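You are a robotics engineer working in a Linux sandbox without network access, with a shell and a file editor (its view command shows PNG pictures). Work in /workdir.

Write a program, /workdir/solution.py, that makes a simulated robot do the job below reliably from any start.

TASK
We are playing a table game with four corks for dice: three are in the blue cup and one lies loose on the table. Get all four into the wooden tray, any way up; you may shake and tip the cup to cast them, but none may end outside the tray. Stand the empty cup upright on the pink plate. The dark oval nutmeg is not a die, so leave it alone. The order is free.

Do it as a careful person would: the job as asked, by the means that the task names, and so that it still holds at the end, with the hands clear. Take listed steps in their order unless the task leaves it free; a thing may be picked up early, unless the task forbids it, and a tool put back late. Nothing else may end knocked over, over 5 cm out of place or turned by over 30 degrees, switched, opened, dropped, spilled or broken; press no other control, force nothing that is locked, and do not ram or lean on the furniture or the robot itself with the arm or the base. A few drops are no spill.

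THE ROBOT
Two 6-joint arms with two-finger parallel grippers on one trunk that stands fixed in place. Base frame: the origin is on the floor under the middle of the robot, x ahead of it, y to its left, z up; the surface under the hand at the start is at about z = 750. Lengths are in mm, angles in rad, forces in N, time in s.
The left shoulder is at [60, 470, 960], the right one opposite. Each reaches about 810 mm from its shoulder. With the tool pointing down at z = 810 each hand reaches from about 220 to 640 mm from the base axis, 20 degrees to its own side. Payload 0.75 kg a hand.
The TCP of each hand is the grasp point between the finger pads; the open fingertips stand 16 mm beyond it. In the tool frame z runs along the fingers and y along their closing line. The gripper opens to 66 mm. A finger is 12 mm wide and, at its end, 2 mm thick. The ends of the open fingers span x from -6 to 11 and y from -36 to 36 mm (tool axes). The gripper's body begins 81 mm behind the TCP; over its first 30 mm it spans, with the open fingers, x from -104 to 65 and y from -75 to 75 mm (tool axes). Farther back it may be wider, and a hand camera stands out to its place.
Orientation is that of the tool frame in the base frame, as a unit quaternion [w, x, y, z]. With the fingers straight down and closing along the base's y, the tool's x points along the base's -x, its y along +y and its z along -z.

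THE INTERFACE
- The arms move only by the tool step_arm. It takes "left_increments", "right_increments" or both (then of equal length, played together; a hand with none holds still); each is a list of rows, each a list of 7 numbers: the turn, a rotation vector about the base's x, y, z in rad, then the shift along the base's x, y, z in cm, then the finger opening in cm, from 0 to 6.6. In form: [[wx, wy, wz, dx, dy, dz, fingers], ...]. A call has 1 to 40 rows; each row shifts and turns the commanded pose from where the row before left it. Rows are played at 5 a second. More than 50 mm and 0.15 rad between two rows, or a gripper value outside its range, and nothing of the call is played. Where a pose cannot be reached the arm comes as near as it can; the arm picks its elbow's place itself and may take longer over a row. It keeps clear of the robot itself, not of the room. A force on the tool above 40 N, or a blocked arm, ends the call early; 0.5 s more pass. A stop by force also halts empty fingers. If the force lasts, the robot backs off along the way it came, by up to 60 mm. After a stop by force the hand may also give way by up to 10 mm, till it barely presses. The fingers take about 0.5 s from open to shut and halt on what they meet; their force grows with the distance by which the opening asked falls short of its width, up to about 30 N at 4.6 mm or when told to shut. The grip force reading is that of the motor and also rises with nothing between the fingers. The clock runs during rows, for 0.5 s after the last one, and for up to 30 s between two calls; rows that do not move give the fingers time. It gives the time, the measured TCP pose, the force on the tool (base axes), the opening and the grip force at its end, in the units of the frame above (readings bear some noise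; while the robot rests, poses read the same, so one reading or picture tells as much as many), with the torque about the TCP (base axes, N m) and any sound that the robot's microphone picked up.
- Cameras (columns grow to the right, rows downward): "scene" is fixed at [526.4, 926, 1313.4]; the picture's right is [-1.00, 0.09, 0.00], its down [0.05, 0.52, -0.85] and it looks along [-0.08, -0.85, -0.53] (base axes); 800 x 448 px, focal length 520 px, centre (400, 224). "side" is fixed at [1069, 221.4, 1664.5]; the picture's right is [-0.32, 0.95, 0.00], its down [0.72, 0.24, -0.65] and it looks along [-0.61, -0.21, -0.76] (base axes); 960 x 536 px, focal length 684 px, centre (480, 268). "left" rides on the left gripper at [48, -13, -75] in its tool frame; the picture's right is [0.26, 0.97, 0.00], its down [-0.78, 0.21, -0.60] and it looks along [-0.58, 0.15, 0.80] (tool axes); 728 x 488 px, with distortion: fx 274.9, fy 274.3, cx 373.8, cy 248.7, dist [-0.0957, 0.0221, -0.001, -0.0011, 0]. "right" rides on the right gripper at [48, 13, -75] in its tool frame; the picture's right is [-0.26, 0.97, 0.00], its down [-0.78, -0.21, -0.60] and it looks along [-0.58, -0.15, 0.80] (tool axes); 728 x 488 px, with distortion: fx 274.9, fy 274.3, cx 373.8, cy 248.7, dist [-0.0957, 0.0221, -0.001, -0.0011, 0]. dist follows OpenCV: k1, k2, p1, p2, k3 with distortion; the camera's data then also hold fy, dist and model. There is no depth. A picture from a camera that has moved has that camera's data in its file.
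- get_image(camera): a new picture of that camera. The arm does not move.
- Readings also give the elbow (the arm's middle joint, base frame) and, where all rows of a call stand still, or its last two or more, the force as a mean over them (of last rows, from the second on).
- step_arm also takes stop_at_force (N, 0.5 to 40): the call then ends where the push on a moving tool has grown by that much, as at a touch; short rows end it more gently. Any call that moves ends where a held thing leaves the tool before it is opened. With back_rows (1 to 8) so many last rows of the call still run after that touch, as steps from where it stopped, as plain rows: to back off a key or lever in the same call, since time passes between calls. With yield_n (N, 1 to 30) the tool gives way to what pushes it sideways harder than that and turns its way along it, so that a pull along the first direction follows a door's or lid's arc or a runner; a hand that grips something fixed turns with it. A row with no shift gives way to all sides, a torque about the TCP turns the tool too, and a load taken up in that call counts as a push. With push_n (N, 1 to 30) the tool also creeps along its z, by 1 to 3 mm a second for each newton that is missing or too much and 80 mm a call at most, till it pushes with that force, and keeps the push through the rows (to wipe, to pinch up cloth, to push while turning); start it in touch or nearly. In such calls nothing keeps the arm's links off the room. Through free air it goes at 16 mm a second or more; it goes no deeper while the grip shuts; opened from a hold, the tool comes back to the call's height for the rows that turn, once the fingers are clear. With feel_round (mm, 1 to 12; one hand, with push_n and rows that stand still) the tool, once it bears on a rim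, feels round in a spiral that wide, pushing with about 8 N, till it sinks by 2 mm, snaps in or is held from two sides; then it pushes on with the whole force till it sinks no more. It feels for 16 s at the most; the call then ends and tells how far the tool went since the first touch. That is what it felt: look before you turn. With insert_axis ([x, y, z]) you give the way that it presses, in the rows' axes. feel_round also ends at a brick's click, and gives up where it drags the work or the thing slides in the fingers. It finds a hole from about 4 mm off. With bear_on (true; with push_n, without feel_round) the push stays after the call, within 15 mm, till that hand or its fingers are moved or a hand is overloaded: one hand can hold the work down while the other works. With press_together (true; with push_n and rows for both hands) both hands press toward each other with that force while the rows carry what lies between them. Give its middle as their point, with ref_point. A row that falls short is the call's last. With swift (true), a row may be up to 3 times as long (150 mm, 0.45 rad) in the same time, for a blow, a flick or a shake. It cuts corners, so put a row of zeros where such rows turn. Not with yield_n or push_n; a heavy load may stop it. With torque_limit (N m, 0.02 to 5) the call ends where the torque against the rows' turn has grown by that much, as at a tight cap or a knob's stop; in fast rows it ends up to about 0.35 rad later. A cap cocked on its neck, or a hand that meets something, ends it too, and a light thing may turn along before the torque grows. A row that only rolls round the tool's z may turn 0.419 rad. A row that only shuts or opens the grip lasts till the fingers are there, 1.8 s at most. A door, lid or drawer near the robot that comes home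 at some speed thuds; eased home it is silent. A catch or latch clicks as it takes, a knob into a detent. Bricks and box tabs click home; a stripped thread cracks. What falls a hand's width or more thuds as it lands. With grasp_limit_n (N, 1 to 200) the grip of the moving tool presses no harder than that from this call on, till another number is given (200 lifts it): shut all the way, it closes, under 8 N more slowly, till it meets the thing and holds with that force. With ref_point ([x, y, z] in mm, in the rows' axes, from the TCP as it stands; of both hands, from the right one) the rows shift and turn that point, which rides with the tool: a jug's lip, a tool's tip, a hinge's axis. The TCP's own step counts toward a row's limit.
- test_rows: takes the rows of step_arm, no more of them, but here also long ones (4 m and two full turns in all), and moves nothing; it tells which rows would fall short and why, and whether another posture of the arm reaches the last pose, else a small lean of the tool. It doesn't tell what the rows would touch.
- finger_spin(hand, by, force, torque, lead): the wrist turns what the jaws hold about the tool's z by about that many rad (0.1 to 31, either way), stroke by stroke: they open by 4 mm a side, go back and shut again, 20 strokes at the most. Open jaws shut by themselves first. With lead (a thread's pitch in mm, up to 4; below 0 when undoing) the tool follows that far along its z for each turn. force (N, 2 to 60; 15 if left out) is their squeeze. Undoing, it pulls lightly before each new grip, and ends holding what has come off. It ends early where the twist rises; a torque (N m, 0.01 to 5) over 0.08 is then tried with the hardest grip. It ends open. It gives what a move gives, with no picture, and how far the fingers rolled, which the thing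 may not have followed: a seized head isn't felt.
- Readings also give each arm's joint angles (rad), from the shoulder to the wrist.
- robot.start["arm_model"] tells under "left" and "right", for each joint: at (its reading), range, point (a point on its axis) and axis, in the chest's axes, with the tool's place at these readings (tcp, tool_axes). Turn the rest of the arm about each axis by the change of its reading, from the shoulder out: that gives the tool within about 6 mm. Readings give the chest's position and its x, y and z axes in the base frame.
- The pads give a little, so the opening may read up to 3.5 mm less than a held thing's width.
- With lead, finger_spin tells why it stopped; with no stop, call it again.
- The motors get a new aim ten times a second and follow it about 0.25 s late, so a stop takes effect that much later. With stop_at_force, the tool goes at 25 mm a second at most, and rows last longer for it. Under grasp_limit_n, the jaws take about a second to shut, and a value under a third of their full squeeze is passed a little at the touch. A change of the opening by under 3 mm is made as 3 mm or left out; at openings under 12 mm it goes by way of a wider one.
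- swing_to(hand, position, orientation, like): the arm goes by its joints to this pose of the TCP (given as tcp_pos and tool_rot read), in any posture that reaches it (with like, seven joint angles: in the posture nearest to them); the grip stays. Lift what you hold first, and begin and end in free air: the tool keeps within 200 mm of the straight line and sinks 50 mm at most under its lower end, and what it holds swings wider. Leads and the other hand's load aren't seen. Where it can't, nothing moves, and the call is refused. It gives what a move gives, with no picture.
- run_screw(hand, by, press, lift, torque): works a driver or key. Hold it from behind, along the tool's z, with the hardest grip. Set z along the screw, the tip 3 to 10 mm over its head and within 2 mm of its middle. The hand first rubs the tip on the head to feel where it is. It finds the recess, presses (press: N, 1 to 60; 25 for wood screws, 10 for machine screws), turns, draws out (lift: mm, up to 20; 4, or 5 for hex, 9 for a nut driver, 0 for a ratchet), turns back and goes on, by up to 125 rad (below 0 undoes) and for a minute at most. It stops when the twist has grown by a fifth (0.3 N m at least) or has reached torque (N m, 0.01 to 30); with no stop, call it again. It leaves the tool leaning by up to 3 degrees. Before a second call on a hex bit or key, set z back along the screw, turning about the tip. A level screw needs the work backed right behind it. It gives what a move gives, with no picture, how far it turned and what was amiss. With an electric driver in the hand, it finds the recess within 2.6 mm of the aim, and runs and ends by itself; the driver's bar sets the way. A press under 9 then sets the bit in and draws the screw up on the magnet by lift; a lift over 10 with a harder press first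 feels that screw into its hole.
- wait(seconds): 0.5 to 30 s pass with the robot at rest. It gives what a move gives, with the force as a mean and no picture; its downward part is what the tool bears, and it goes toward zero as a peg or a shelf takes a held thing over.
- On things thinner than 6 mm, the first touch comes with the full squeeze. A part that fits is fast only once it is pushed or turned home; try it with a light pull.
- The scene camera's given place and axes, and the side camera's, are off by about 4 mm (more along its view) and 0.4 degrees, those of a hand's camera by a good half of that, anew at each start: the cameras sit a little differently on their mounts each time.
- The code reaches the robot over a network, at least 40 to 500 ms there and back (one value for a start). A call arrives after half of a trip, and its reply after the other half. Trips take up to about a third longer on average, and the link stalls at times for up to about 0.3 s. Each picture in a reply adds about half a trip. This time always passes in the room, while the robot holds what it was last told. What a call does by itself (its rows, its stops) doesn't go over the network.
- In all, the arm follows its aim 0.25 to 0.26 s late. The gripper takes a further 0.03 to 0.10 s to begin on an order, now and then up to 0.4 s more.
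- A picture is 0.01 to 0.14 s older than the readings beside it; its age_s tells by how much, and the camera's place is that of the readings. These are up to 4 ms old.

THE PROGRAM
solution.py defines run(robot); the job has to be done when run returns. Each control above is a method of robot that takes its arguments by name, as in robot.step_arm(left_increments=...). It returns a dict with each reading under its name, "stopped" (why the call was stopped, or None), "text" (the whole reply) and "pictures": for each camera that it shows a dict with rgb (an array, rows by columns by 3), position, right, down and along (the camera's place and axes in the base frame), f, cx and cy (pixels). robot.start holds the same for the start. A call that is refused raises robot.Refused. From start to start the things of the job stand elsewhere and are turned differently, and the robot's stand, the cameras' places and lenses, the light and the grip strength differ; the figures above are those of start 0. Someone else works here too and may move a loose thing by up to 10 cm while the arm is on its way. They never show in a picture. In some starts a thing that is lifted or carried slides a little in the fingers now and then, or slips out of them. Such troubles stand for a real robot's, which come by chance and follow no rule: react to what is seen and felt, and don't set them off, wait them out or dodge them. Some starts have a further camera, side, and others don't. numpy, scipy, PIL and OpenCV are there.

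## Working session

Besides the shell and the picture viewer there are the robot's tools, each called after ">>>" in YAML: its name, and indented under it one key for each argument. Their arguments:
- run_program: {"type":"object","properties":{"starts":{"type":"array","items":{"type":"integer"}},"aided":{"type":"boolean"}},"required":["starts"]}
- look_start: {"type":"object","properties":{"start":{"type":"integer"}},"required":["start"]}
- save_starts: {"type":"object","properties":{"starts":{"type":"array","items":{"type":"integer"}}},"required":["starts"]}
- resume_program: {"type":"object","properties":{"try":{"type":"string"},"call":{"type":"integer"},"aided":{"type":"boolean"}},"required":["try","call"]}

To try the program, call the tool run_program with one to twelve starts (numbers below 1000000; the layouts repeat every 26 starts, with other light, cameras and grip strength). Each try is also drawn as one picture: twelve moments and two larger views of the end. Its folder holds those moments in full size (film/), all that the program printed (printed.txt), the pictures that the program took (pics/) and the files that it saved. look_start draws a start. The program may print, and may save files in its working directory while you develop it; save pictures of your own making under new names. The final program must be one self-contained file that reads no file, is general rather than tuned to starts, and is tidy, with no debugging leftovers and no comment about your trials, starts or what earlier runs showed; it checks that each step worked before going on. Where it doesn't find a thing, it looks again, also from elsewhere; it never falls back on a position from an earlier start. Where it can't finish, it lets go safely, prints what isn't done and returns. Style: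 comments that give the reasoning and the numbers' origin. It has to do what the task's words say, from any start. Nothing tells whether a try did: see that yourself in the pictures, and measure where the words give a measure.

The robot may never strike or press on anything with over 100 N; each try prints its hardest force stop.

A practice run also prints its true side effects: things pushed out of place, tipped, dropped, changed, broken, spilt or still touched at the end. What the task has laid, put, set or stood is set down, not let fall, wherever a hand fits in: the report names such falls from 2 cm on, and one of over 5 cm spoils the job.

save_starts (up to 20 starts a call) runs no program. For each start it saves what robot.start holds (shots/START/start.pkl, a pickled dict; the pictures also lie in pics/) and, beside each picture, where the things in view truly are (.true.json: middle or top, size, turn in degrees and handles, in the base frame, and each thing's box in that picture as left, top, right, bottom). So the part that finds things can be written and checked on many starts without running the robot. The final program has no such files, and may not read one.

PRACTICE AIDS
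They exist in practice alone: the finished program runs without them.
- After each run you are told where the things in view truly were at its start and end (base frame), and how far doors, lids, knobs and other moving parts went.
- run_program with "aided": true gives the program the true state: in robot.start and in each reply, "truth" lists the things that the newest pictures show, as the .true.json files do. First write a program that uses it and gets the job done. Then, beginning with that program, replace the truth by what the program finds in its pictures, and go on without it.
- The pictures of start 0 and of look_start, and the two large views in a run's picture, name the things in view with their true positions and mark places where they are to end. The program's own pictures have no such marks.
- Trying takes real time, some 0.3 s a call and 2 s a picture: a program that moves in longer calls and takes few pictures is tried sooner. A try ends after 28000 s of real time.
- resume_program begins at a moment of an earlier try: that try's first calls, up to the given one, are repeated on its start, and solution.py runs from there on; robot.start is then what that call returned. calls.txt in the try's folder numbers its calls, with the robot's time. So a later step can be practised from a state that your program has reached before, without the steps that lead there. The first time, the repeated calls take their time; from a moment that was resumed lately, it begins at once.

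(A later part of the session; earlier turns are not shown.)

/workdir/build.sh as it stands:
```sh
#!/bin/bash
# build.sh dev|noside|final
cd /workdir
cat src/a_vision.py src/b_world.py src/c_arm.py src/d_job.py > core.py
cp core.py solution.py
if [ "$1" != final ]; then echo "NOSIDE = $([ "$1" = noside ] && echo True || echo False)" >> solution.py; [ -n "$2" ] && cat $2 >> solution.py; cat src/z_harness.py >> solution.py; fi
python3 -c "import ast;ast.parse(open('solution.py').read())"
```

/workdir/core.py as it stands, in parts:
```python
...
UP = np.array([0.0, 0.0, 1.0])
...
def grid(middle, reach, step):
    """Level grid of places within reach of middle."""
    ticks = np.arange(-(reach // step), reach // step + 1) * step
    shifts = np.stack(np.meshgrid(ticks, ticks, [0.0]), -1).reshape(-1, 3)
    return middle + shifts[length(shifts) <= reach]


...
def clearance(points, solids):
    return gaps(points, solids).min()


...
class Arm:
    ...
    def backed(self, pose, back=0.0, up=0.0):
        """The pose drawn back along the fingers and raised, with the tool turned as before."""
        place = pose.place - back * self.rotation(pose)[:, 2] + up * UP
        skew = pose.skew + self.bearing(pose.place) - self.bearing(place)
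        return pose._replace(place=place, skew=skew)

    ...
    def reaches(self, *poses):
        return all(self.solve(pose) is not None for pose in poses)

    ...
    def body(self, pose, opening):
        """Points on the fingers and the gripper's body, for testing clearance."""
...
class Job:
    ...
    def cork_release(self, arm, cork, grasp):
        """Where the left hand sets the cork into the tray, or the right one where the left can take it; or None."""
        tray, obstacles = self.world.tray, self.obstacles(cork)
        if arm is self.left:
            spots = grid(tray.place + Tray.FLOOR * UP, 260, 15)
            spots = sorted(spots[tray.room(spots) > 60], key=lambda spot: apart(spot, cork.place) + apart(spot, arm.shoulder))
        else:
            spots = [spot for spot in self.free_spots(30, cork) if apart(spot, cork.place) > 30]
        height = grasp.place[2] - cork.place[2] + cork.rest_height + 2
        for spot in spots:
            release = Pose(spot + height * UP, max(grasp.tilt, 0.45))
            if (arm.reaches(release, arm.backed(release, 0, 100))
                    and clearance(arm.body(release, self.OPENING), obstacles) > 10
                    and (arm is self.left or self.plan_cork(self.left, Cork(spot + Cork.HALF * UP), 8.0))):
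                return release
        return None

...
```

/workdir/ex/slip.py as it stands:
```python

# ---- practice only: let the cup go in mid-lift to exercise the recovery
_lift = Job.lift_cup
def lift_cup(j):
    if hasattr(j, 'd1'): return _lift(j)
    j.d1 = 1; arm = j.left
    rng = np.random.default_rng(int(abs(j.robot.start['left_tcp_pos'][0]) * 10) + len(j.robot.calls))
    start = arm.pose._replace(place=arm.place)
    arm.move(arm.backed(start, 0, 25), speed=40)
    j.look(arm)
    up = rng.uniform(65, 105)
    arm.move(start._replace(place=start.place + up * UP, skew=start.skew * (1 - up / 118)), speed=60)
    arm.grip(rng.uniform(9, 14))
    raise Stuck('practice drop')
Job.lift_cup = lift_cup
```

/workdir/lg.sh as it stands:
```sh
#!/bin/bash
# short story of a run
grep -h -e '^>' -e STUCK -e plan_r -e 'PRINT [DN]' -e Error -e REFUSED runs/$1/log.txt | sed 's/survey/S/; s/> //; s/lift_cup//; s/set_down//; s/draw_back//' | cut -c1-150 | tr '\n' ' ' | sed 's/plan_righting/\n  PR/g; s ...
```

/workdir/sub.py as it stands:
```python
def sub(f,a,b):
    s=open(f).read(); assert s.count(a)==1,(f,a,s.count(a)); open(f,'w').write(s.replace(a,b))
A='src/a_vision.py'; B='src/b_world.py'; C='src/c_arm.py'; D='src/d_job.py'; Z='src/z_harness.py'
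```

```bash
cd /workdir; ./lg.sh 022_start40; grep "corks\|STUCK\|TRUE\|^>\|settled" runs/022_start40/log.txt | head -50 | cut -c1-190
```

```text
      1 S pick_cork lay_cork S pick_cork lay_cork S 
      1  PR 1.1s left grip [15. 37. 59.] [-0.1 -0.2 -1. ] [ 0.9 -0.7 -0.7] shift_cup pick_cup S pick_cup cast stand_cup S PRINT Done. 

      TRUE cork 375 19 783 41 107; cork 392 21 765 87 26; cork 489 -146 770 0 59; cork 535 107 773 0 131; nutm 391 -388 758 18 45; side 467 -156 758 0 45; teac 380 27 781 60 158; wood 687 17
> survey
    corks 2.5s [535. 107. 773.] 0 0 s0.94; [ 490.5 -145.   771. ] 0 0 s0.86;
    corks 2.0s [537.5 108.  773. ] 0 0 s0.95; [ 492. -145.  771.] 0 0 s0.87;
    corks 1.8s [537.5 107.  773. ] 0 0 s0.94; [ 492.  -144.5  771. ] 0 0 s0.90;
> pick_cork
    corks 0.3s [ 490.5 -146.   771. ] 0 0 s0.88;
    corks 0.1s [ 490.5 -146.   771. ] 0 0 s0.84;
    settled [-1.2  0.3 -1. ] at [ 489.9 -146.5  778.4] [0.45, 0.0, 0.0]
    corks 0.1s [ 489.5 -147.   771. ] 0 0 s0.79;
      TRUE cork 488 -144 771 0 59;
> lay_cork
      TRUE cork 489 -146 872 0 59;
      TRUE cork 308 -48 864 1 82;
      TRUE cork 310 -45 767 1 82;
      TRUE cork 310 -45 764 0 82;
> survey
    corks 2.3s [536.5 105.  773. ] 0 0 s0.94;
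    corks 1.9s [536.5 106.  773. ] 0 0 s0.94; [311.5 -45.5 764. ] 0 0 s0.95;
    corks 1.8s [536.5 105.  773. ] 0 0 s0.94;
> pick_cork
    corks 0.2s [311.5 -45.5 764. ] 0 0 s0.95;
    corks 0.1s [312.5 -45.5 764. ] 0 0 s0.93;
    settled [-0.2  0.8 -1.4] at [312.  -44.9 771.4] [0.45, 0.3, 0.0]
    corks 0.1s [313.5 -45.5 764. ] 0 0 s0.87;
      TRUE cork 310 -44 764 0 82;
> lay_cork
      TRUE cork 310 -43 869 1 82;
      TRUE cork 310 -44 869 1 82;
      TRUE cork 310 -44 870 1 82;
      TRUE cork 537 104 874 0 91;
      TRUE cork 538 105 775 12 131; cork 544 98 801 12 91;
      TRUE cork 535 108 773 0 130; cork 569 90 769 86 69;
> survey
    corks 2.7s [535. 107. 773.] 180 0 s0.77; [571.   87.5 768.9] 85 -33 s0.81;
    corks 2.3s [545.5 108.5 768.9] 85 -167 s0.82; [572.5  87.5 768.9] 85 -7 s0.70;
    corks 2.0s [537.5 106.  773. ] 0 0 s0.93; [571.   89.5 768.9] 85 -27 s0.93;
> shift_cup
> pick_cup
    settled [-1.   1.9 -2.8] at [367.9  34.3 824. ] [0.93, -0.67, -0.73]
    settled [ 1.5  0.6 -0.4] at [367.8  33.4 824.4] [0.92, -0.67, -0.73]
      TRUE cork 375 20 784 42 108; cork 391 23 766 85 32; teac 379 27 781 58 160;
      TRUE cork 373 10 833 87 112; cork 396 17 829 39 41; teac 379 14 840 2 125;
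      TRUE cork 372 8 777 89 113; cork 395 16 772 40 46; teac 378 13 784 3 125;
      TRUE cork 374 7 776 87 109; cork 396 16 771 39 47; teac 379 13 783 0 125;
> survey
    corks 2.8s [536. 105. 773.] 0 0 s0.80; [571.5  87.5 768.9] 85 -33 s0.81;
    corks 2.4s [545.5 107.5 768.9] 85 -167 s0.82; [572.5  88.5 768.9] 85 0 s0.66;
> pick_cup
    settled [ 0.2 -0.4  0. ] at [355.6  49.6 808.2] [1.2, 0.0, 0.0]
```

>>> resume_program:
  try: "019_start50"
  call: 47
  aided: true

```text
start 50: the program ran to its end; ended at 348 s after 178 calls; force stops 0; side effects: none; picture: runs/023_start50/film.png
truly, at the start (base frame, mm): cork middle [327.0, -32.0, 764.0], turned 157.0 degrees; serving tray top [750.0, 216.0, 759.0], turned 39.0 degrees; cork middle [474.0, 35.0, 824.0], turned 45.0 degrees; cork middle [474.0, 35.0, 796.0], turned 45.0 degrees; cork middle [474.0, 35.0, 768.0], turned 45.0 degrees; teacup middle [464.0, 45.0, 783.0], turned 135.0 degrees; side plate middle [568.0, -108.0, 758.0], turned 146.0 degrees; nutmeg middle [462.0, -317.0, 758.0], turned 45.0 degrees
truly, at the end (base frame, mm): 
Done.
```

>>> resume_program:
  try: "019_start40"
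  call: 48
  aided: true

```text
start 40: the program ran to its end; ended at 293 s after 145 calls; force stops 0; side effects: none; picture: runs/024_start40/film.png
truly, at the start (base frame, mm): cork middle [316.0, -111.0, 764.0], turned 133.0 degrees; serving tray top [687.0, 178.0, 759.0], turned 55.0 degrees; cork middle [403.0, -35.0, 824.0], turned 45.0 degrees; cork middle [403.0, -35.0, 796.0], turned 45.0 degrees; cork middle [403.0, -35.0, 768.0], turned 45.0 degrees; teacup middle [394.0, -26.0, 783.0], turned 135.0 degrees; side plate middle [467.0, -156.0, 758.0], turned 45.0 degrees; nutmeg middle [391.0, -388.0, 758.0], turned 45.0 degrees
truly, at the end (base frame, mm): cork middle [537.0, 106.0, 773.0], turned 128.0 degrees; serving tray top [687.0, 178.0, 759.0], turned 55.0 degrees; cork middle [660.0, 80.0, 769.0], turned -171.0 degrees; cork middle [680.0, 204.0, 769.0], turned -66.0 degrees; cork middle [641.0, 259.0, 769.0], turned -23.0 degrees; teacup middle [460.0, -141.0, 790.0], turned 124.0 degrees; side plate middle [467.0, -156.0, 758.0], turned 45.0 degrees; nutmeg middle [391.0, -388.0, 758.0], turned 45.0 degrees
Done.
```

```bash
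cd /workdir; cat > /tmp/e.py <<'EOF'
from sub import *
sub(D,'''            if (arm.reaches(release, arm.backed(release, 0, 100))
                    and clearance(arm.body(release, self.OPENING), obstacles) > 10
''','''            hand_and_cork = np.r_[arm.body(release, self.OPENING), grid(spot + 12 * UP, 20, 5)]
            if (clearance(hand_and_cork, obstacles) > 10 and arm.reaches(release, arm.backed(release, 0, 100))
''')
EOF
PYTHONPATH=. python3 /tmp/e.py && ./build.sh dev; ./lg.sh 023_start50; ./lg.sh 024_start40; for r in 023_start50 024_start40; do grep "STUCK\|TRUE\|^>" runs/$r/log.txt | cut -c1-150 | tr '\n' ' ' | sed 's/  */ /g; s/TRUE//g; s/> survey/\n/g' | cut -c1-700; echo; done
```

```text
      1 S pick_cork lay_cork S pick_cork lay_cork S 
      1  PR 1.2s left grip [15. 37. 59.] [-0.1 -0.2 -1. ] [ 0.9 -0.7 -0.7] shift_cup pick_cup S pick_cup cast stand_cup S PRINT Done. 

      1 S 
      1  PR 1.0s right grip [-29. -29. 59.] [ 0.1 0.1 -1. ] [ 0.9 -0.9 -1.1] shift_cup pick_cup S pick_cork lay_cork S pick_cork lay_cork S pick_cup cast stand_cup S PRINT Done. 

  cork 452 127 772 62 -10; cork 453 97 764 88 -178; cork 599 201 773 0 -167; cork 601 -153 773 166 -45; nutm 462 -317 758 18 45; side 568 -10 
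 > pick_cork  cork 601 -152 773 166 -45; side 567 -109 758 0 146;  cork 602 -153 775 169 -45; side 567 -109 758 0 147; > lay_cork  cork 603 -153 879 170 -45;  cork 351 5 868 170 -17;  cork 349 4 767 170 -17;  cork 350 7 764 180 -17; 
 > pick_cork  cork 351 7 764 180 -17; > lay_cork  cork 349 9 867 179 -17;  cork 596 199 876 177 8;  cork 604 198 801 180 11; cork 607 197 773 0 -167;  cork 604 199 801 180 11;  wood 749 216 781 0 38; 
 > shift_cup > pick_cup  cork 449 127 773 61 -3; cork 452 97 765 86 -179; teac 445 102 781 58 167;  cork 381 4 825 48 95; cork 395 -9 847 48 -52; teac 378 19 841 11 127;  cork 381 1 772 46 99; cork 394 -12 794 46 -48; teac 378 17 788 10 127;  cork 382 12 771 31 95; cork 404 11 790 31 -109; teac 377 22 784 2 130;  cork 383 12 771 33 95; cork 405 11 789 33 -109; teac 377 23 783 0 130; 
 > pick_cup  cork 406 11 789 33 -109; teac 378 23 783 0 130; > lift_cup  cork 382 15 788 34 96; cork 405 14 806 34 -108; teac 376 26 801 1 130;  cork 378 13 881 36 90; cork 402 9 899 36 -113; teac 375 23 895 4 125; > cast  cork 378 13 882 36 90;  cork 702 153 872 42 118; cork 727 160 887 42 -84; teac 696 160 886 11 154;  cork 702 153 871 42 118;  cork 709 149 884 33 120; cork 730 157 903 33 -85; teac 700 156 896 1 154; > lift_cup > stand_cup > set_down 
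 > draw_back 

  cork 329 -30 770 129 106; cork 347 -15 769 64 61; cork 444 -142 767 86 177; cork 536 106 773 0 127; nutm 391 -388 758 18 45; side 467 -156 
 > shift_cup > pick_cup  cork 329 -32 771 130 110; cork 346 -17 769 63 64; teac 331 -3 781 58 105;  cork 366 -58 839 96 57; cork 369 -42 823 87 41; teac 369 -28 842 3 125;  cork 368 -58 782 97 58; cork 371 -42 765 88 42; teac 371 -28 785 3 126;  cork 369 -47 768 79 -74; cork 382 -32 766 91 45; teac 370 -28 784 1 125;  cork 369 -47 768 79 -77; cork 382 -32 766 90 43; teac 369 -28 783 0 125; 
 > pick_cork  cork 445 -141 767 86 178; > lay_cork  cork 444 -143 868 85 178;  cork 444 -143 869 85 178;  cork 285 -81 860 86 151;  cork 284 -81 860 86 151;  cork 284 -80 763 86 151;  cork 284 -80 760 86 151; 
 > pick_cork > lay_cork  cork 283 -78 861 86 150;  cork 535 104 863 87 143;  cork 541 101 775 24 127; cork 545 96 798 89 142;  cork 537 106 773 0 128; cork 644 78 769 86 -167;  cork 660 80 769 86 -171; 
 > pick_cup  teac 370 -28 783 0 125; > lift_cup  teac 369 -27 805 0 125;  teac 367 -28 898 4 122; > cast  teac 367 -28 899 4 122;  teac 664 108 889 5 149;  teac 665 108 889 5 149;  teac 665 107 890 5 149;  teac 665 98 908 136 154; > lift_cup  teac 662 108 893 6 150; > stand_cup  cork 641 259 769 86 -23; cork 680 204 769 86 -66; teac 662 108 894 6 150;  teac 382 -22 893 8 124;  teac 381 -22 893 8 124;  teac 381 -22 894 8 124;  teac 434 -106 821 8 124;  teac 434 -106 822 8 124; > set_down  teac 457 -139 802 8 124;  teac 460 -143 793 5 124;  teac 460 -141 790 0 124; 
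 > draw_back 
```

View /workdir/runs/023_start50/film.png

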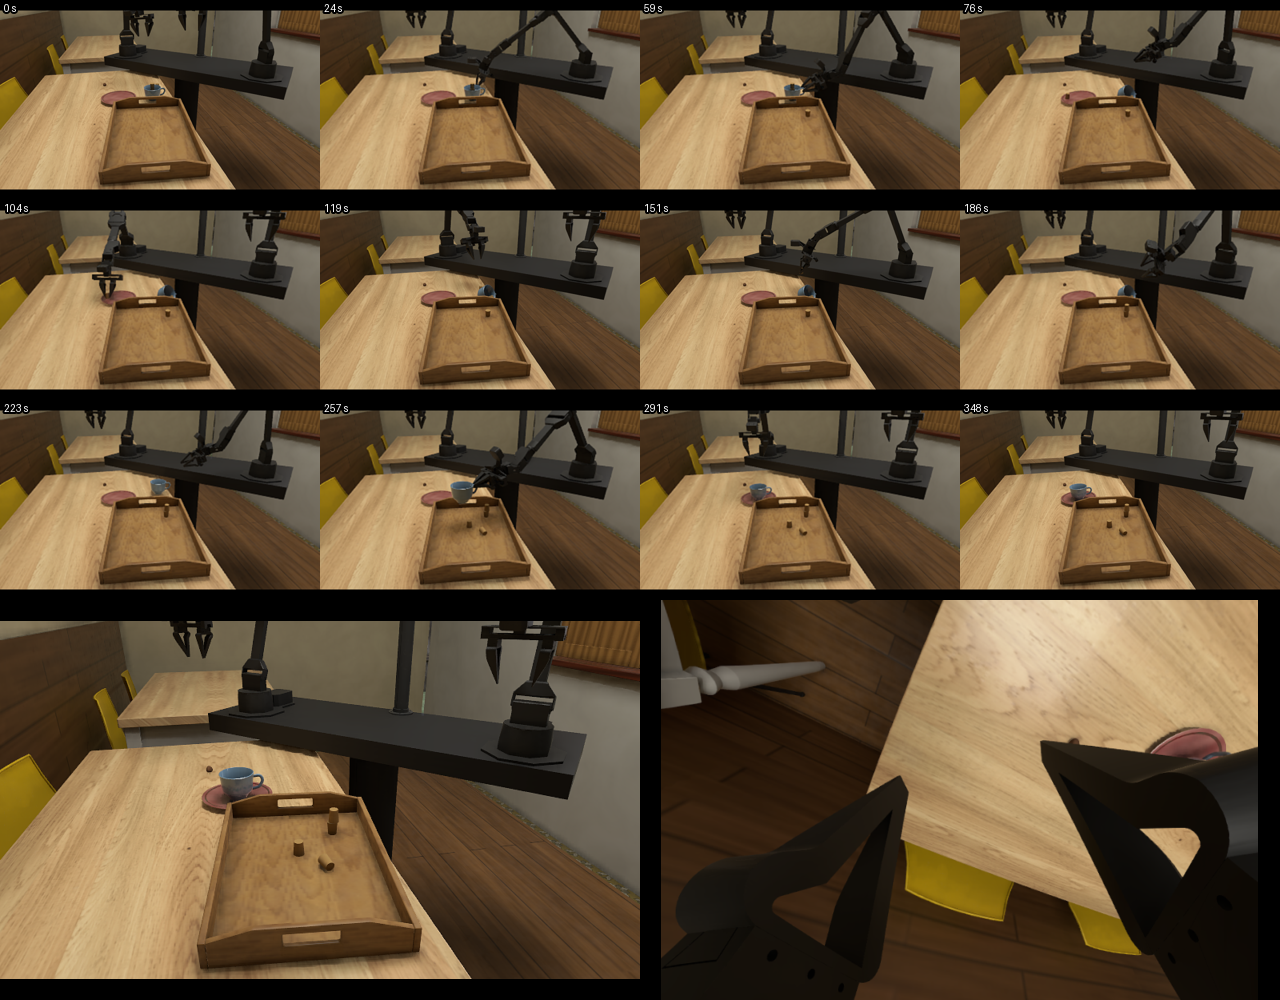

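```bash
cd /workdir && sed -i 's/arm.grip(rng.uniform(9, 14))/arm.grip(rng.uniform(16, 40))/' ex/slip.py && ./build.sh noside ex/slip.py
```

```text
(no output)
```

>>> run_program:
  starts: [10,11,12,13,15,16,17,18]
  aided: true

```text
start 10: the program ran to its end; ended at 152 s after 97 calls; force stops 0; side effects: none; picture: runs/025_start10/film.png
truly, at the start (base frame, mm): cork middle [307.0, -108.0, 764.0], turned 46.0 degrees; serving tray top [644.0, 257.0, 759.0], turned 44.0 degrees; cork middle [403.0, 35.0, 824.0], turned 45.0 degrees; cork middle [403.0, 35.0, 796.0], turned 45.0 degrees; cork middle [403.0, 35.0, 768.0], turned 45.0 degrees; teacup middle [394.0, 45.0, 783.0], turned 135.0 degrees; side plate middle [508.0, -117.0, 758.0], turned -137.0 degrees; nutmeg middle [391.0, -317.0, 758.0], turned 45.0 degrees
truly, at the end (base frame, mm): cork middle [496.0, 210.0, 773.0], turned 82.0 degrees; serving tray top [644.0, 257.0, 759.0], turned 44.0 degrees; cork middle [548.0, 347.0, 769.0], turned 160.0 degrees; cork middle [572.0, 262.0, 769.0], turned -153.0 degrees; cork middle [621.0, 239.0, 769.0], turned 161.0 degrees; teacup middle [498.0, -106.0, 790.0], turned 127.0 degrees; side plate middle [508.0, -117.0, 758.0], turned -137.0 degrees; nutmeg middle [391.0, -317.0, 758.0], turned 45.0 degrees
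Done.

start 11: the program ran to its end; ended at 160 s after 94 calls; force stops 0; side effects: none; picture: runs/025_start11/film.png
truly, at the start (base frame, mm): cork middle [319.0, -15.0, 764.0], turned 125.0 degrees; serving tray top [728.0, 205.0, 759.0], turned 45.0 degrees; cork middle [474.0, 35.0, 824.0], turned 45.0 degrees; cork middle [474.0, 35.0, 796.0], turned 45.0 degrees; teacup middle [464.0, 45.0, 783.0], turned 135.0 degrees; side plate middle [515.0, -142.0, 758.0], turned 54.0 degrees; nutmeg middle [462.0, -317.0, 758.0], turned 45.0 degrees
truly, at the end (base frame, mm): cork middle [576.0, 165.0, 773.0], turned 156.0 degrees; serving tray top [728.0, 205.0, 759.0], turned 45.0 degrees; cork middle [755.0, 209.0, 769.0], turned -29.0 degrees; cork middle [720.0, 204.0, 773.0], turned -107.0 degrees; cork middle [726.0, 178.0, 769.0], turned -177.0 degrees; teacup middle [514.0, -125.0, 790.0], turned 142.0 degrees; side plate middle [515.0, -142.0, 758.0], turned 54.0 degrees; nutmeg middle [462.0, -317.0, 758.0], turned 45.0 degrees
Done.

start 12: the program ran to its end; ended at 297 s after 189 calls; force stops 0; side effects: none; picture: runs/025_start12/film.png
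truly, at the start (base frame, mm): cork middle [315.0, -115.0, 764.0], turned 12.0 degrees; serving tray top [658.0, 134.0, 759.0], turned 45.0 degrees; cork middle [403.0, -35.0, 824.0], turned 45.0 degrees; cork middle [403.0, -35.0, 796.0], turned 45.0 degrees; cork middle [403.0, -35.0, 768.0], turned 45.0 degrees; teacup middle [394.0, -26.0, 783.0], turned 135.0 degrees; side plate middle [467.0, -156.0, 758.0], turned 45.0 degrees; nutmeg middle [391.0, -388.0, 758.0], turned 45.0 degrees
truly, at the end (base frame, mm): 
Done.

start 13: the program ran to its end; ended at 304 s after 159 calls; force stops 0; side effects: cork on the floor; picture: runs/025_start13/film.png
truly, at the start (base frame, mm): cork middle [284.0, -19.0, 764.0], turned 152.0 degrees; serving tray top [674.0, 252.0, 759.0], turned 42.0 degrees; cork middle [403.0, 35.0, 824.0], turned 45.0 degrees; cork middle [403.0, 35.0, 796.0], turned 45.0 degrees; cork middle [403.0, 35.0, 768.0], turned 45.0 degrees; teacup middle [394.0, 45.0, 783.0], turned 135.0 degrees; side plate middle [488.0, -110.0, 758.0], turned -124.0 degrees; nutmeg middle [391.0, -317.0, 758.0], turned 45.0 degrees
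truly, at the end (base frame, mm): cork middle [524.0, 223.0, 773.0], turned -154.0 degrees; serving tray top [674.0, 252.0, 759.0], turned 42.0 degrees; cork middle [-194.0, 975.0, 14.0], turned 52.0 degrees; cork middle [666.0, 273.0, 769.0], turned 14.0 degrees; cork middle [674.0, 204.0, 769.0], turned 168.0 degrees; teacup middle [486.0, -99.0, 790.0], turned 128.0 degrees; side plate middle [488.0, -110.0, 758.0], turned -124.0 degrees; nutmeg middle [391.0, -317.0, 758.0], turned 45.0 degrees
Not done: only 3 of the 4 corks are seen in the tray

start 15: the program ran to its end; ended at 297 s after 171 calls; force stops 0; side effects: cork on the floor; picture: runs/025_start15/film.png
truly, at the start (base frame, mm): cork middle [312.0, 20.0, 764.0], turned -143.0 degrees; serving tray top [658.0, 205.0, 759.0], turned 45.0 degrees; cork middle [403.0, 35.0, 824.0], turned 45.0 degrees; cork middle [403.0, 35.0, 796.0], turned 45.0 degrees; cork middle [403.0, 35.0, 768.0], turned 45.0 degrees; teacup middle [394.0, 45.0, 783.0], turned 135.0 degrees; side plate middle [426.0, -168.0, 758.0], turned 65.0 degrees; nutmeg middle [391.0, -317.0, 758.0], turned 45.0 degrees; wooden tray middle [658.0, 205.0, 781.0], turned 45.0 degrees
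truly, at the end (base frame, mm): cork middle [508.0, 160.0, 773.0], turned -151.0 degrees; serving tray top [658.0, 205.0, 759.0], turned 45.0 degrees; cork middle [538.0, 150.0, 14.0], turned -167.0 degrees; cork middle [662.0, 190.0, 773.0], turned 17.0 degrees; cork middle [569.0, 160.0, 769.0], turned 8.0 degrees; teacup middle [425.0, -155.0, 790.0], turned 127.0 degrees; side plate middle [426.0, -168.0, 758.0], turned 65.0 degrees; nutmeg middle [391.0, -317.0, 758.0], turned 45.0 degrees
Not done: only 3 of the 4 corks are seen in the tray

start 16: the program ran to its end; ended at 149 s after 95 calls; force stops 0; side effects: none; picture: runs/025_start16/film.png
truly, at the start (base frame, mm): cork middle [291.0, -63.0, 764.0], turned 109.0 degrees; serving tray top [658.0, 205.0, 759.0], turned 45.0 degrees; cork middle [403.0, 35.0, 824.0], turned 45.0 degrees; cork middle [403.0, 35.0, 796.0], turned 45.0 degrees; cork middle [403.0, 35.0, 768.0], turned 45.0 degrees; teacup middle [394.0, 45.0, 783.0], turned 135.0 degrees; side plate middle [490.0, -93.0, 758.0], turned -46.0 degrees; nutmeg middle [391.0, -317.0, 758.0], turned 45.0 degrees; wooden tray middle [658.0, 205.0, 781.0], turned 45.0 degrees
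truly, at the end (base frame, mm): cork middle [508.0, 162.0, 773.0], turned 141.0 degrees; serving tray top [658.0, 205.0, 759.0], turned 45.0 degrees; cork middle [615.0, 238.0, 769.0], turned -30.0 degrees; cork middle [698.0, 317.0, 769.0], turned -83.0 degrees; cork middle [619.0, 206.0, 769.0], turned -79.0 degrees; teacup middle [483.0, -81.0, 790.0], turned 128.0 degrees; side plate middle [490.0, -93.0, 758.0], turned -46.0 degrees; nutmeg middle [391.0, -317.0, 758.0], turned 45.0 degrees
Done.

start 17: the program ran to its end; ended at 149 s after 96 calls; force stops 0; side effects: none; picture: runs/025_start17/film.png
truly, at the start (base frame, mm): cork middle [368.0, -58.0, 764.0], turned 67.0 degrees; serving tray top [693.0, 170.0, 759.0], turned 45.0 degrees; cork middle [438.0, 0.0, 824.0], turned 45.0 degrees; cork middle [438.0, 0.0, 796.0], turned 45.0 degrees; cork middle [438.0, 0.0, 768.0], turned 45.0 degrees; teacup middle [429.0, 9.0, 783.0], turned 135.0 degrees; side plate middle [482.0, -178.0, 758.0], turned -51.0 degrees; nutmeg middle [427.0, -352.0, 758.0], turned 45.0 degrees
truly, at the end (base frame, mm): cork middle [540.0, 126.0, 773.0], turned 40.0 degrees; serving tray top [693.0, 170.0, 759.0], turned 45.0 degrees; cork middle [761.0, 249.0, 769.0], turned 28.0 degrees; cork middle [656.0, 143.0, 769.0], turned -4.0 degrees; cork middle [716.0, 151.0, 769.0], turned 113.0 degrees; teacup middle [476.0, -167.0, 790.0], turned 123.0 degrees; side plate middle [482.0, -178.0, 758.0], turned -51.0 degrees; nutmeg middle [427.0, -352.0, 758.0], turned 45.0 degrees
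Done.

start 18: the program ran to its end; ended at 250 s after 121 calls; force stops 0; side effects: none; picture: runs/025_start18/film.png
truly, at the start (base frame, mm): cork middle [381.0, -128.0, 764.0], turned 107.0 degrees; serving tray top [663.0, 168.0, 759.0], turned 37.0 degrees; cork middle [403.0, -35.0, 824.0], turned 45.0 degrees; cork middle [403.0, -35.0, 796.0], turned 45.0 degrees; cork middle [403.0, -35.0, 768.0], turned 45.0 degrees; teacup middle [394.0, -26.0, 783.0], turned 135.0 degrees; side plate middle [454.0, -226.0, 758.0], turned 144.0 degrees; nutmeg middle [391.0, -388.0, 758.0], turned 45.0 degrees; wooden tray middle [663.0, 168.0, 781.0], turned 37.0 degrees
truly, at the end (base frame, mm): cork middle [514.0, 138.0, 773.0], turned 46.0 degrees; serving tray top [663.0, 168.0, 759.0], turned 37.0 degrees; cork middle [673.0, 173.0, 773.0], turned -165.0 degrees; cork middle [628.0, 109.0, 769.0], turned -14.0 degrees; cork middle [668.0, 139.0, 773.0], turned -30.0 degrees; teacup middle [447.0, -207.0, 790.0], turned 120.0 degrees; side plate middle [454.0, -226.0, 758.0], turned 144.0 degrees; nutmeg middle [391.0, -388.0, 758.0], turned 45.0 degrees
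Done.
```

```bash
cd /workdir; for r in 10 11 12 13 15 16 17 18; do echo -n $r; ./lg.sh 025_start$r | sed 's/< STUCK lift_cup//' | grep -v '^$'; grep -m1 -B5 "STUCK lift_cup" runs/025_start$r/log.txt | grep TRUE | tail -2 | cut -c1-170; done;  for r in 025_start13 025_start15; do grep "STUCK\|TRUE\|^>" runs/$r/log.txt | cut -c1-150 | tr '\n' ' ' | sed 's/  */ /g; s/TRUE//g; s/> survey/\n/g' | sed -n 3,5p | cut -c1-800; echo; done
```

```text
10      1 S pick_cork lay_cork S pick_cup < STUCK practice drop S pick_cup cast stand_cup S PRINT Done. 
      TRUE cork 398 32 849 1 39; cork 398 32 877 1 39; cork 398 32 905 1 39; teac 389 42 865 1 129;
      TRUE cork 383 18 798 35 25; cork 387 45 779 13 33; cork 401 27 765 80 27; teac 389 42 783 0 129;
11      1 S pick_cork lay_cork S pick_cup < STUCK stopped in row 5 (left hand): the held thing left the tool; the commanded pose is now the measured one S pick_cup cast stand_cup S PRINT Done. 
      TRUE cork 475 36 796 1 46; cork 475 36 824 1 46; teac 465 45 783 1 136;
      TRUE cork 487 24 795 30 41; cork 493 16 821 30 33; teac 463 48 783 0 133;
12      1 S pick_cork lay_cork S pick_cup < STUCK practice drop S pick_cork < STUCK pick_cork the cork is not where it was seen S 
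      1  PR 1.1s right grip [ -0. -40. 59.] [-0. 0.2 -1. ] [ 0.9 -1.1 -2. ] shift_cup pick_cup S pick_cork lay_cork S 
      1  PR 1.6s right grip [15. 37. 59.] [-0.1 -0.2 -1. ] [ 0.2 -0.8 -1.6] shift_cup pick_cup S pick_cup cast stand_cup S PRINT Done. 
      TRUE cork 397 -40 838 0 37; cork 397 -40 866 0 37; cork 397 -40 894 0 37; teac 389 -29 853 0 127;
      TRUE cork 284 -31 766 168 134; cork 330 -36 775 61 16; cork 360 -47 766 89 55; teac 355 -35 784 58 100;
13      1 S pick_cork lay_cork S pick_cup < STUCK practice drop S 
      1  PR 1.2s right grip [-37. -15. 59.] [ 0.2 0.1 -1. ] [ 0.9 -1. -0.7] shift_cup pick_cup S pick_cup cast stand_cup S PRINT Not done: only 3 of the 4 corks are seen in the tray 
      TRUE cork 397 33 856 1 39; cork 398 32 912 1 39; cork 398 33 884 1 39; teac 389 43 871 1 129;
      TRUE cork -88 836 145 100 -153; cork 323 30 774 59 -178; cork 353 27 765 88 -92; teac 351 45 783 56 96;
15      1 S pick_cork lay_cork S pick_cup < STUCK practice drop S 
      1  PR 1.2s left grip [15. 37. 59.] [-0.1 -0.2 -1. ] [ 0.9 -0.6 -3.6] shift_cup pick_cup < STUCK pick_cup the cup is not where it was seen < STUCK shift_cup the cup is not where it was seen S 
      1  PR 1.1s left grip [-15. 37. 59.] [ 0.1 -0.2 -1. ] [ 0.9 -0.8 -1.4] 
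      1  PR 0.0s None shift_cup pick_cup S pick_cup cast stand_cup S PRINT Not done: only 3 of the 4 corks are seen in the tray 
      TRUE cork 398 33 868 1 40; cork 398 34 840 1 40; cork 399 33 896 1 40; teac 390 44 855 1 130;
      TRUE cork 341 323 28 30 -113; cork 395 68 765 84 35; cork 407 95 775 58 171; teac 385 75 780 56 153;
16      1 S pick_cork lay_cork S pick_cup < STUCK practice drop S pick_cup cast stand_cup S PRINT Done. 
      TRUE cork 399 31 923 1 39; cork 399 32 867 1 39; cork 399 32 895 1 39; teac 390 42 882 1 129;
      TRUE cork 383 21 787 38 -23; cork 392 39 773 80 36; cork 407 21 770 15 37; teac 390 42 783 0 127;
17      1 S pick_cork lay_cork S pick_cup < STUCK practice drop S pick_cup cast stand_cup S PRINT Done. 
      TRUE cork 435 -3 867 0 39; cork 435 -2 895 0 39; cork 435 -2 923 0 39; teac 426 8 883 0 129;
      TRUE cork 428 -13 777 22 34; cork 436 16 792 56 35; cork 440 5 768 67 14; teac 427 8 783 0 129;
18      1 S pick_cork lay_cork S pick_cork lay_cork S pick_cup < STUCK practice drop S pick_cup cast stand_cup S PRINT Done. 
      TRUE cork 397 -40 879 0 37; cork 397 -40 907 0 37; teac 388 -29 866 0 127;
      TRUE cork 371 -39 807 15 12; cork 383 -29 780 2 31; teac 388 -29 783 0 127;
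 > pick_cup  teac 394 44 783 0 135; > lift_cup  cork 401 37 789 1 45; cork 402 36 817 1 45; cork 402 36 845 1 45; teac 392 46 804 1 135;  cork 402 37 817 1 45;  cork 397 33 856 1 39; cork 398 32 912 1 39; cork 398 33 884 1 39; teac 389 43 871 1 129;  cork -88 836 145 100 -153; cork 323 30 774 59 -178; cork 353 27 765 88 -92; teac 351 45 783 56 96; < STUCK lift_cup practice drop > draw_back  cork -194 975 14 180 52; cork 323 39 772 62 -124; cork 354 39 765 88 -87; teac 349 49 781 60 95; 
 > shift_cup > pick_cup  cork 323 34 775 60 -146; cork 352 34 767 85 -90; teac 349 48 784 57 96;  cork 316 -18 852 14 -150; cork 323 -8 826 14 -50; teac 326 8 840 3 120;  cork 318 -19 797 15 -150; cork 324 -9 771 15 -50; teac 328 7 785 4 119;  cork 311 -13 796 13 -145; cork 321 -6 770 13 -49; teac 325 9 783 0 120; 
 > pick_cup  cork 319 -7 796 0 -147; cork 322 -5 768 0 -50; teac 325 8 783 0 119; > lift_cup  cork 319 -6 816 1 -147; cork 322 -4 788 1 -50; teac 324 9 804 1 119;  cork 319 -5 909 1 -146; cork 322 -3 881 1 -50; teac 324 10 896 1 119; > cast  cork 319 -5 910 1 -146; cork 322 -3 882 1 -50; teac 325 10 897 1 119;  cork 667 168 904 1 -112; cork 668 172 875 1 -15; teac 662 183 891 1 154;  cork 668 172 876 1 -15; teac 663 183 891 1 154;  cork 668 170 904 1 -111; cork 669 173 876 1 -14; teac 664 185 891 1 154;  cork 666 273 769 86 14; cork 674 204 769 86 168; teac 663 173 906 129 163; > lift_cup  teac 664 187 895 3 156; > stand_cup  teac 664 187 896 3 156;  teac 400 19 896 3 128;  teac 399 19 896 3 128;  teac 456 -65 825 4 127; > set_down  teac 481 -95 804 4 128;  teac 482 -97 790 4 128;  teac 48

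 > pick_cup  cork 402 34 796 1 45; cork 402 34 824 1 45; cork 403 35 768 1 45; teac 393 44 783 1 135; > lift_cup  cork 400 34 842 1 45; cork 400 35 786 1 45; cork 400 35 814 1 45; teac 390 44 801 1 135;  cork 398 33 868 1 40; cork 398 34 840 1 40; cork 399 33 896 1 40; teac 390 44 855 1 130;  cork 341 323 28 30 -113; cork 395 68 765 84 35; cork 407 95 775 58 171; teac 385 75 780 56 153; < STUCK lift_cup practice drop > draw_back  cork 538 150 14 180 -167; 
 > shift_cup > pick_cup < STUCK pick_cup the cup is not where it was seen < STUCK shift_cup the cup is not where it was seen > draw_back 
 > shift_cup > pick_cup  cork 394 65 767 83 28; cork 405 92 776 58 170; teac 385 72 782 57 152;  cork 346 2 825 27 60; cork 358 -10 847 27 -175; teac 333 9 837 2 121;  cork 341 -5 772 32 93; cork 353 -17 795 32 -145; teac 332 7 785 4 121;  cork 341 -1 771 33 118; cork 359 -4 792 33 -119; teac 333 9 783 0 121; 
```

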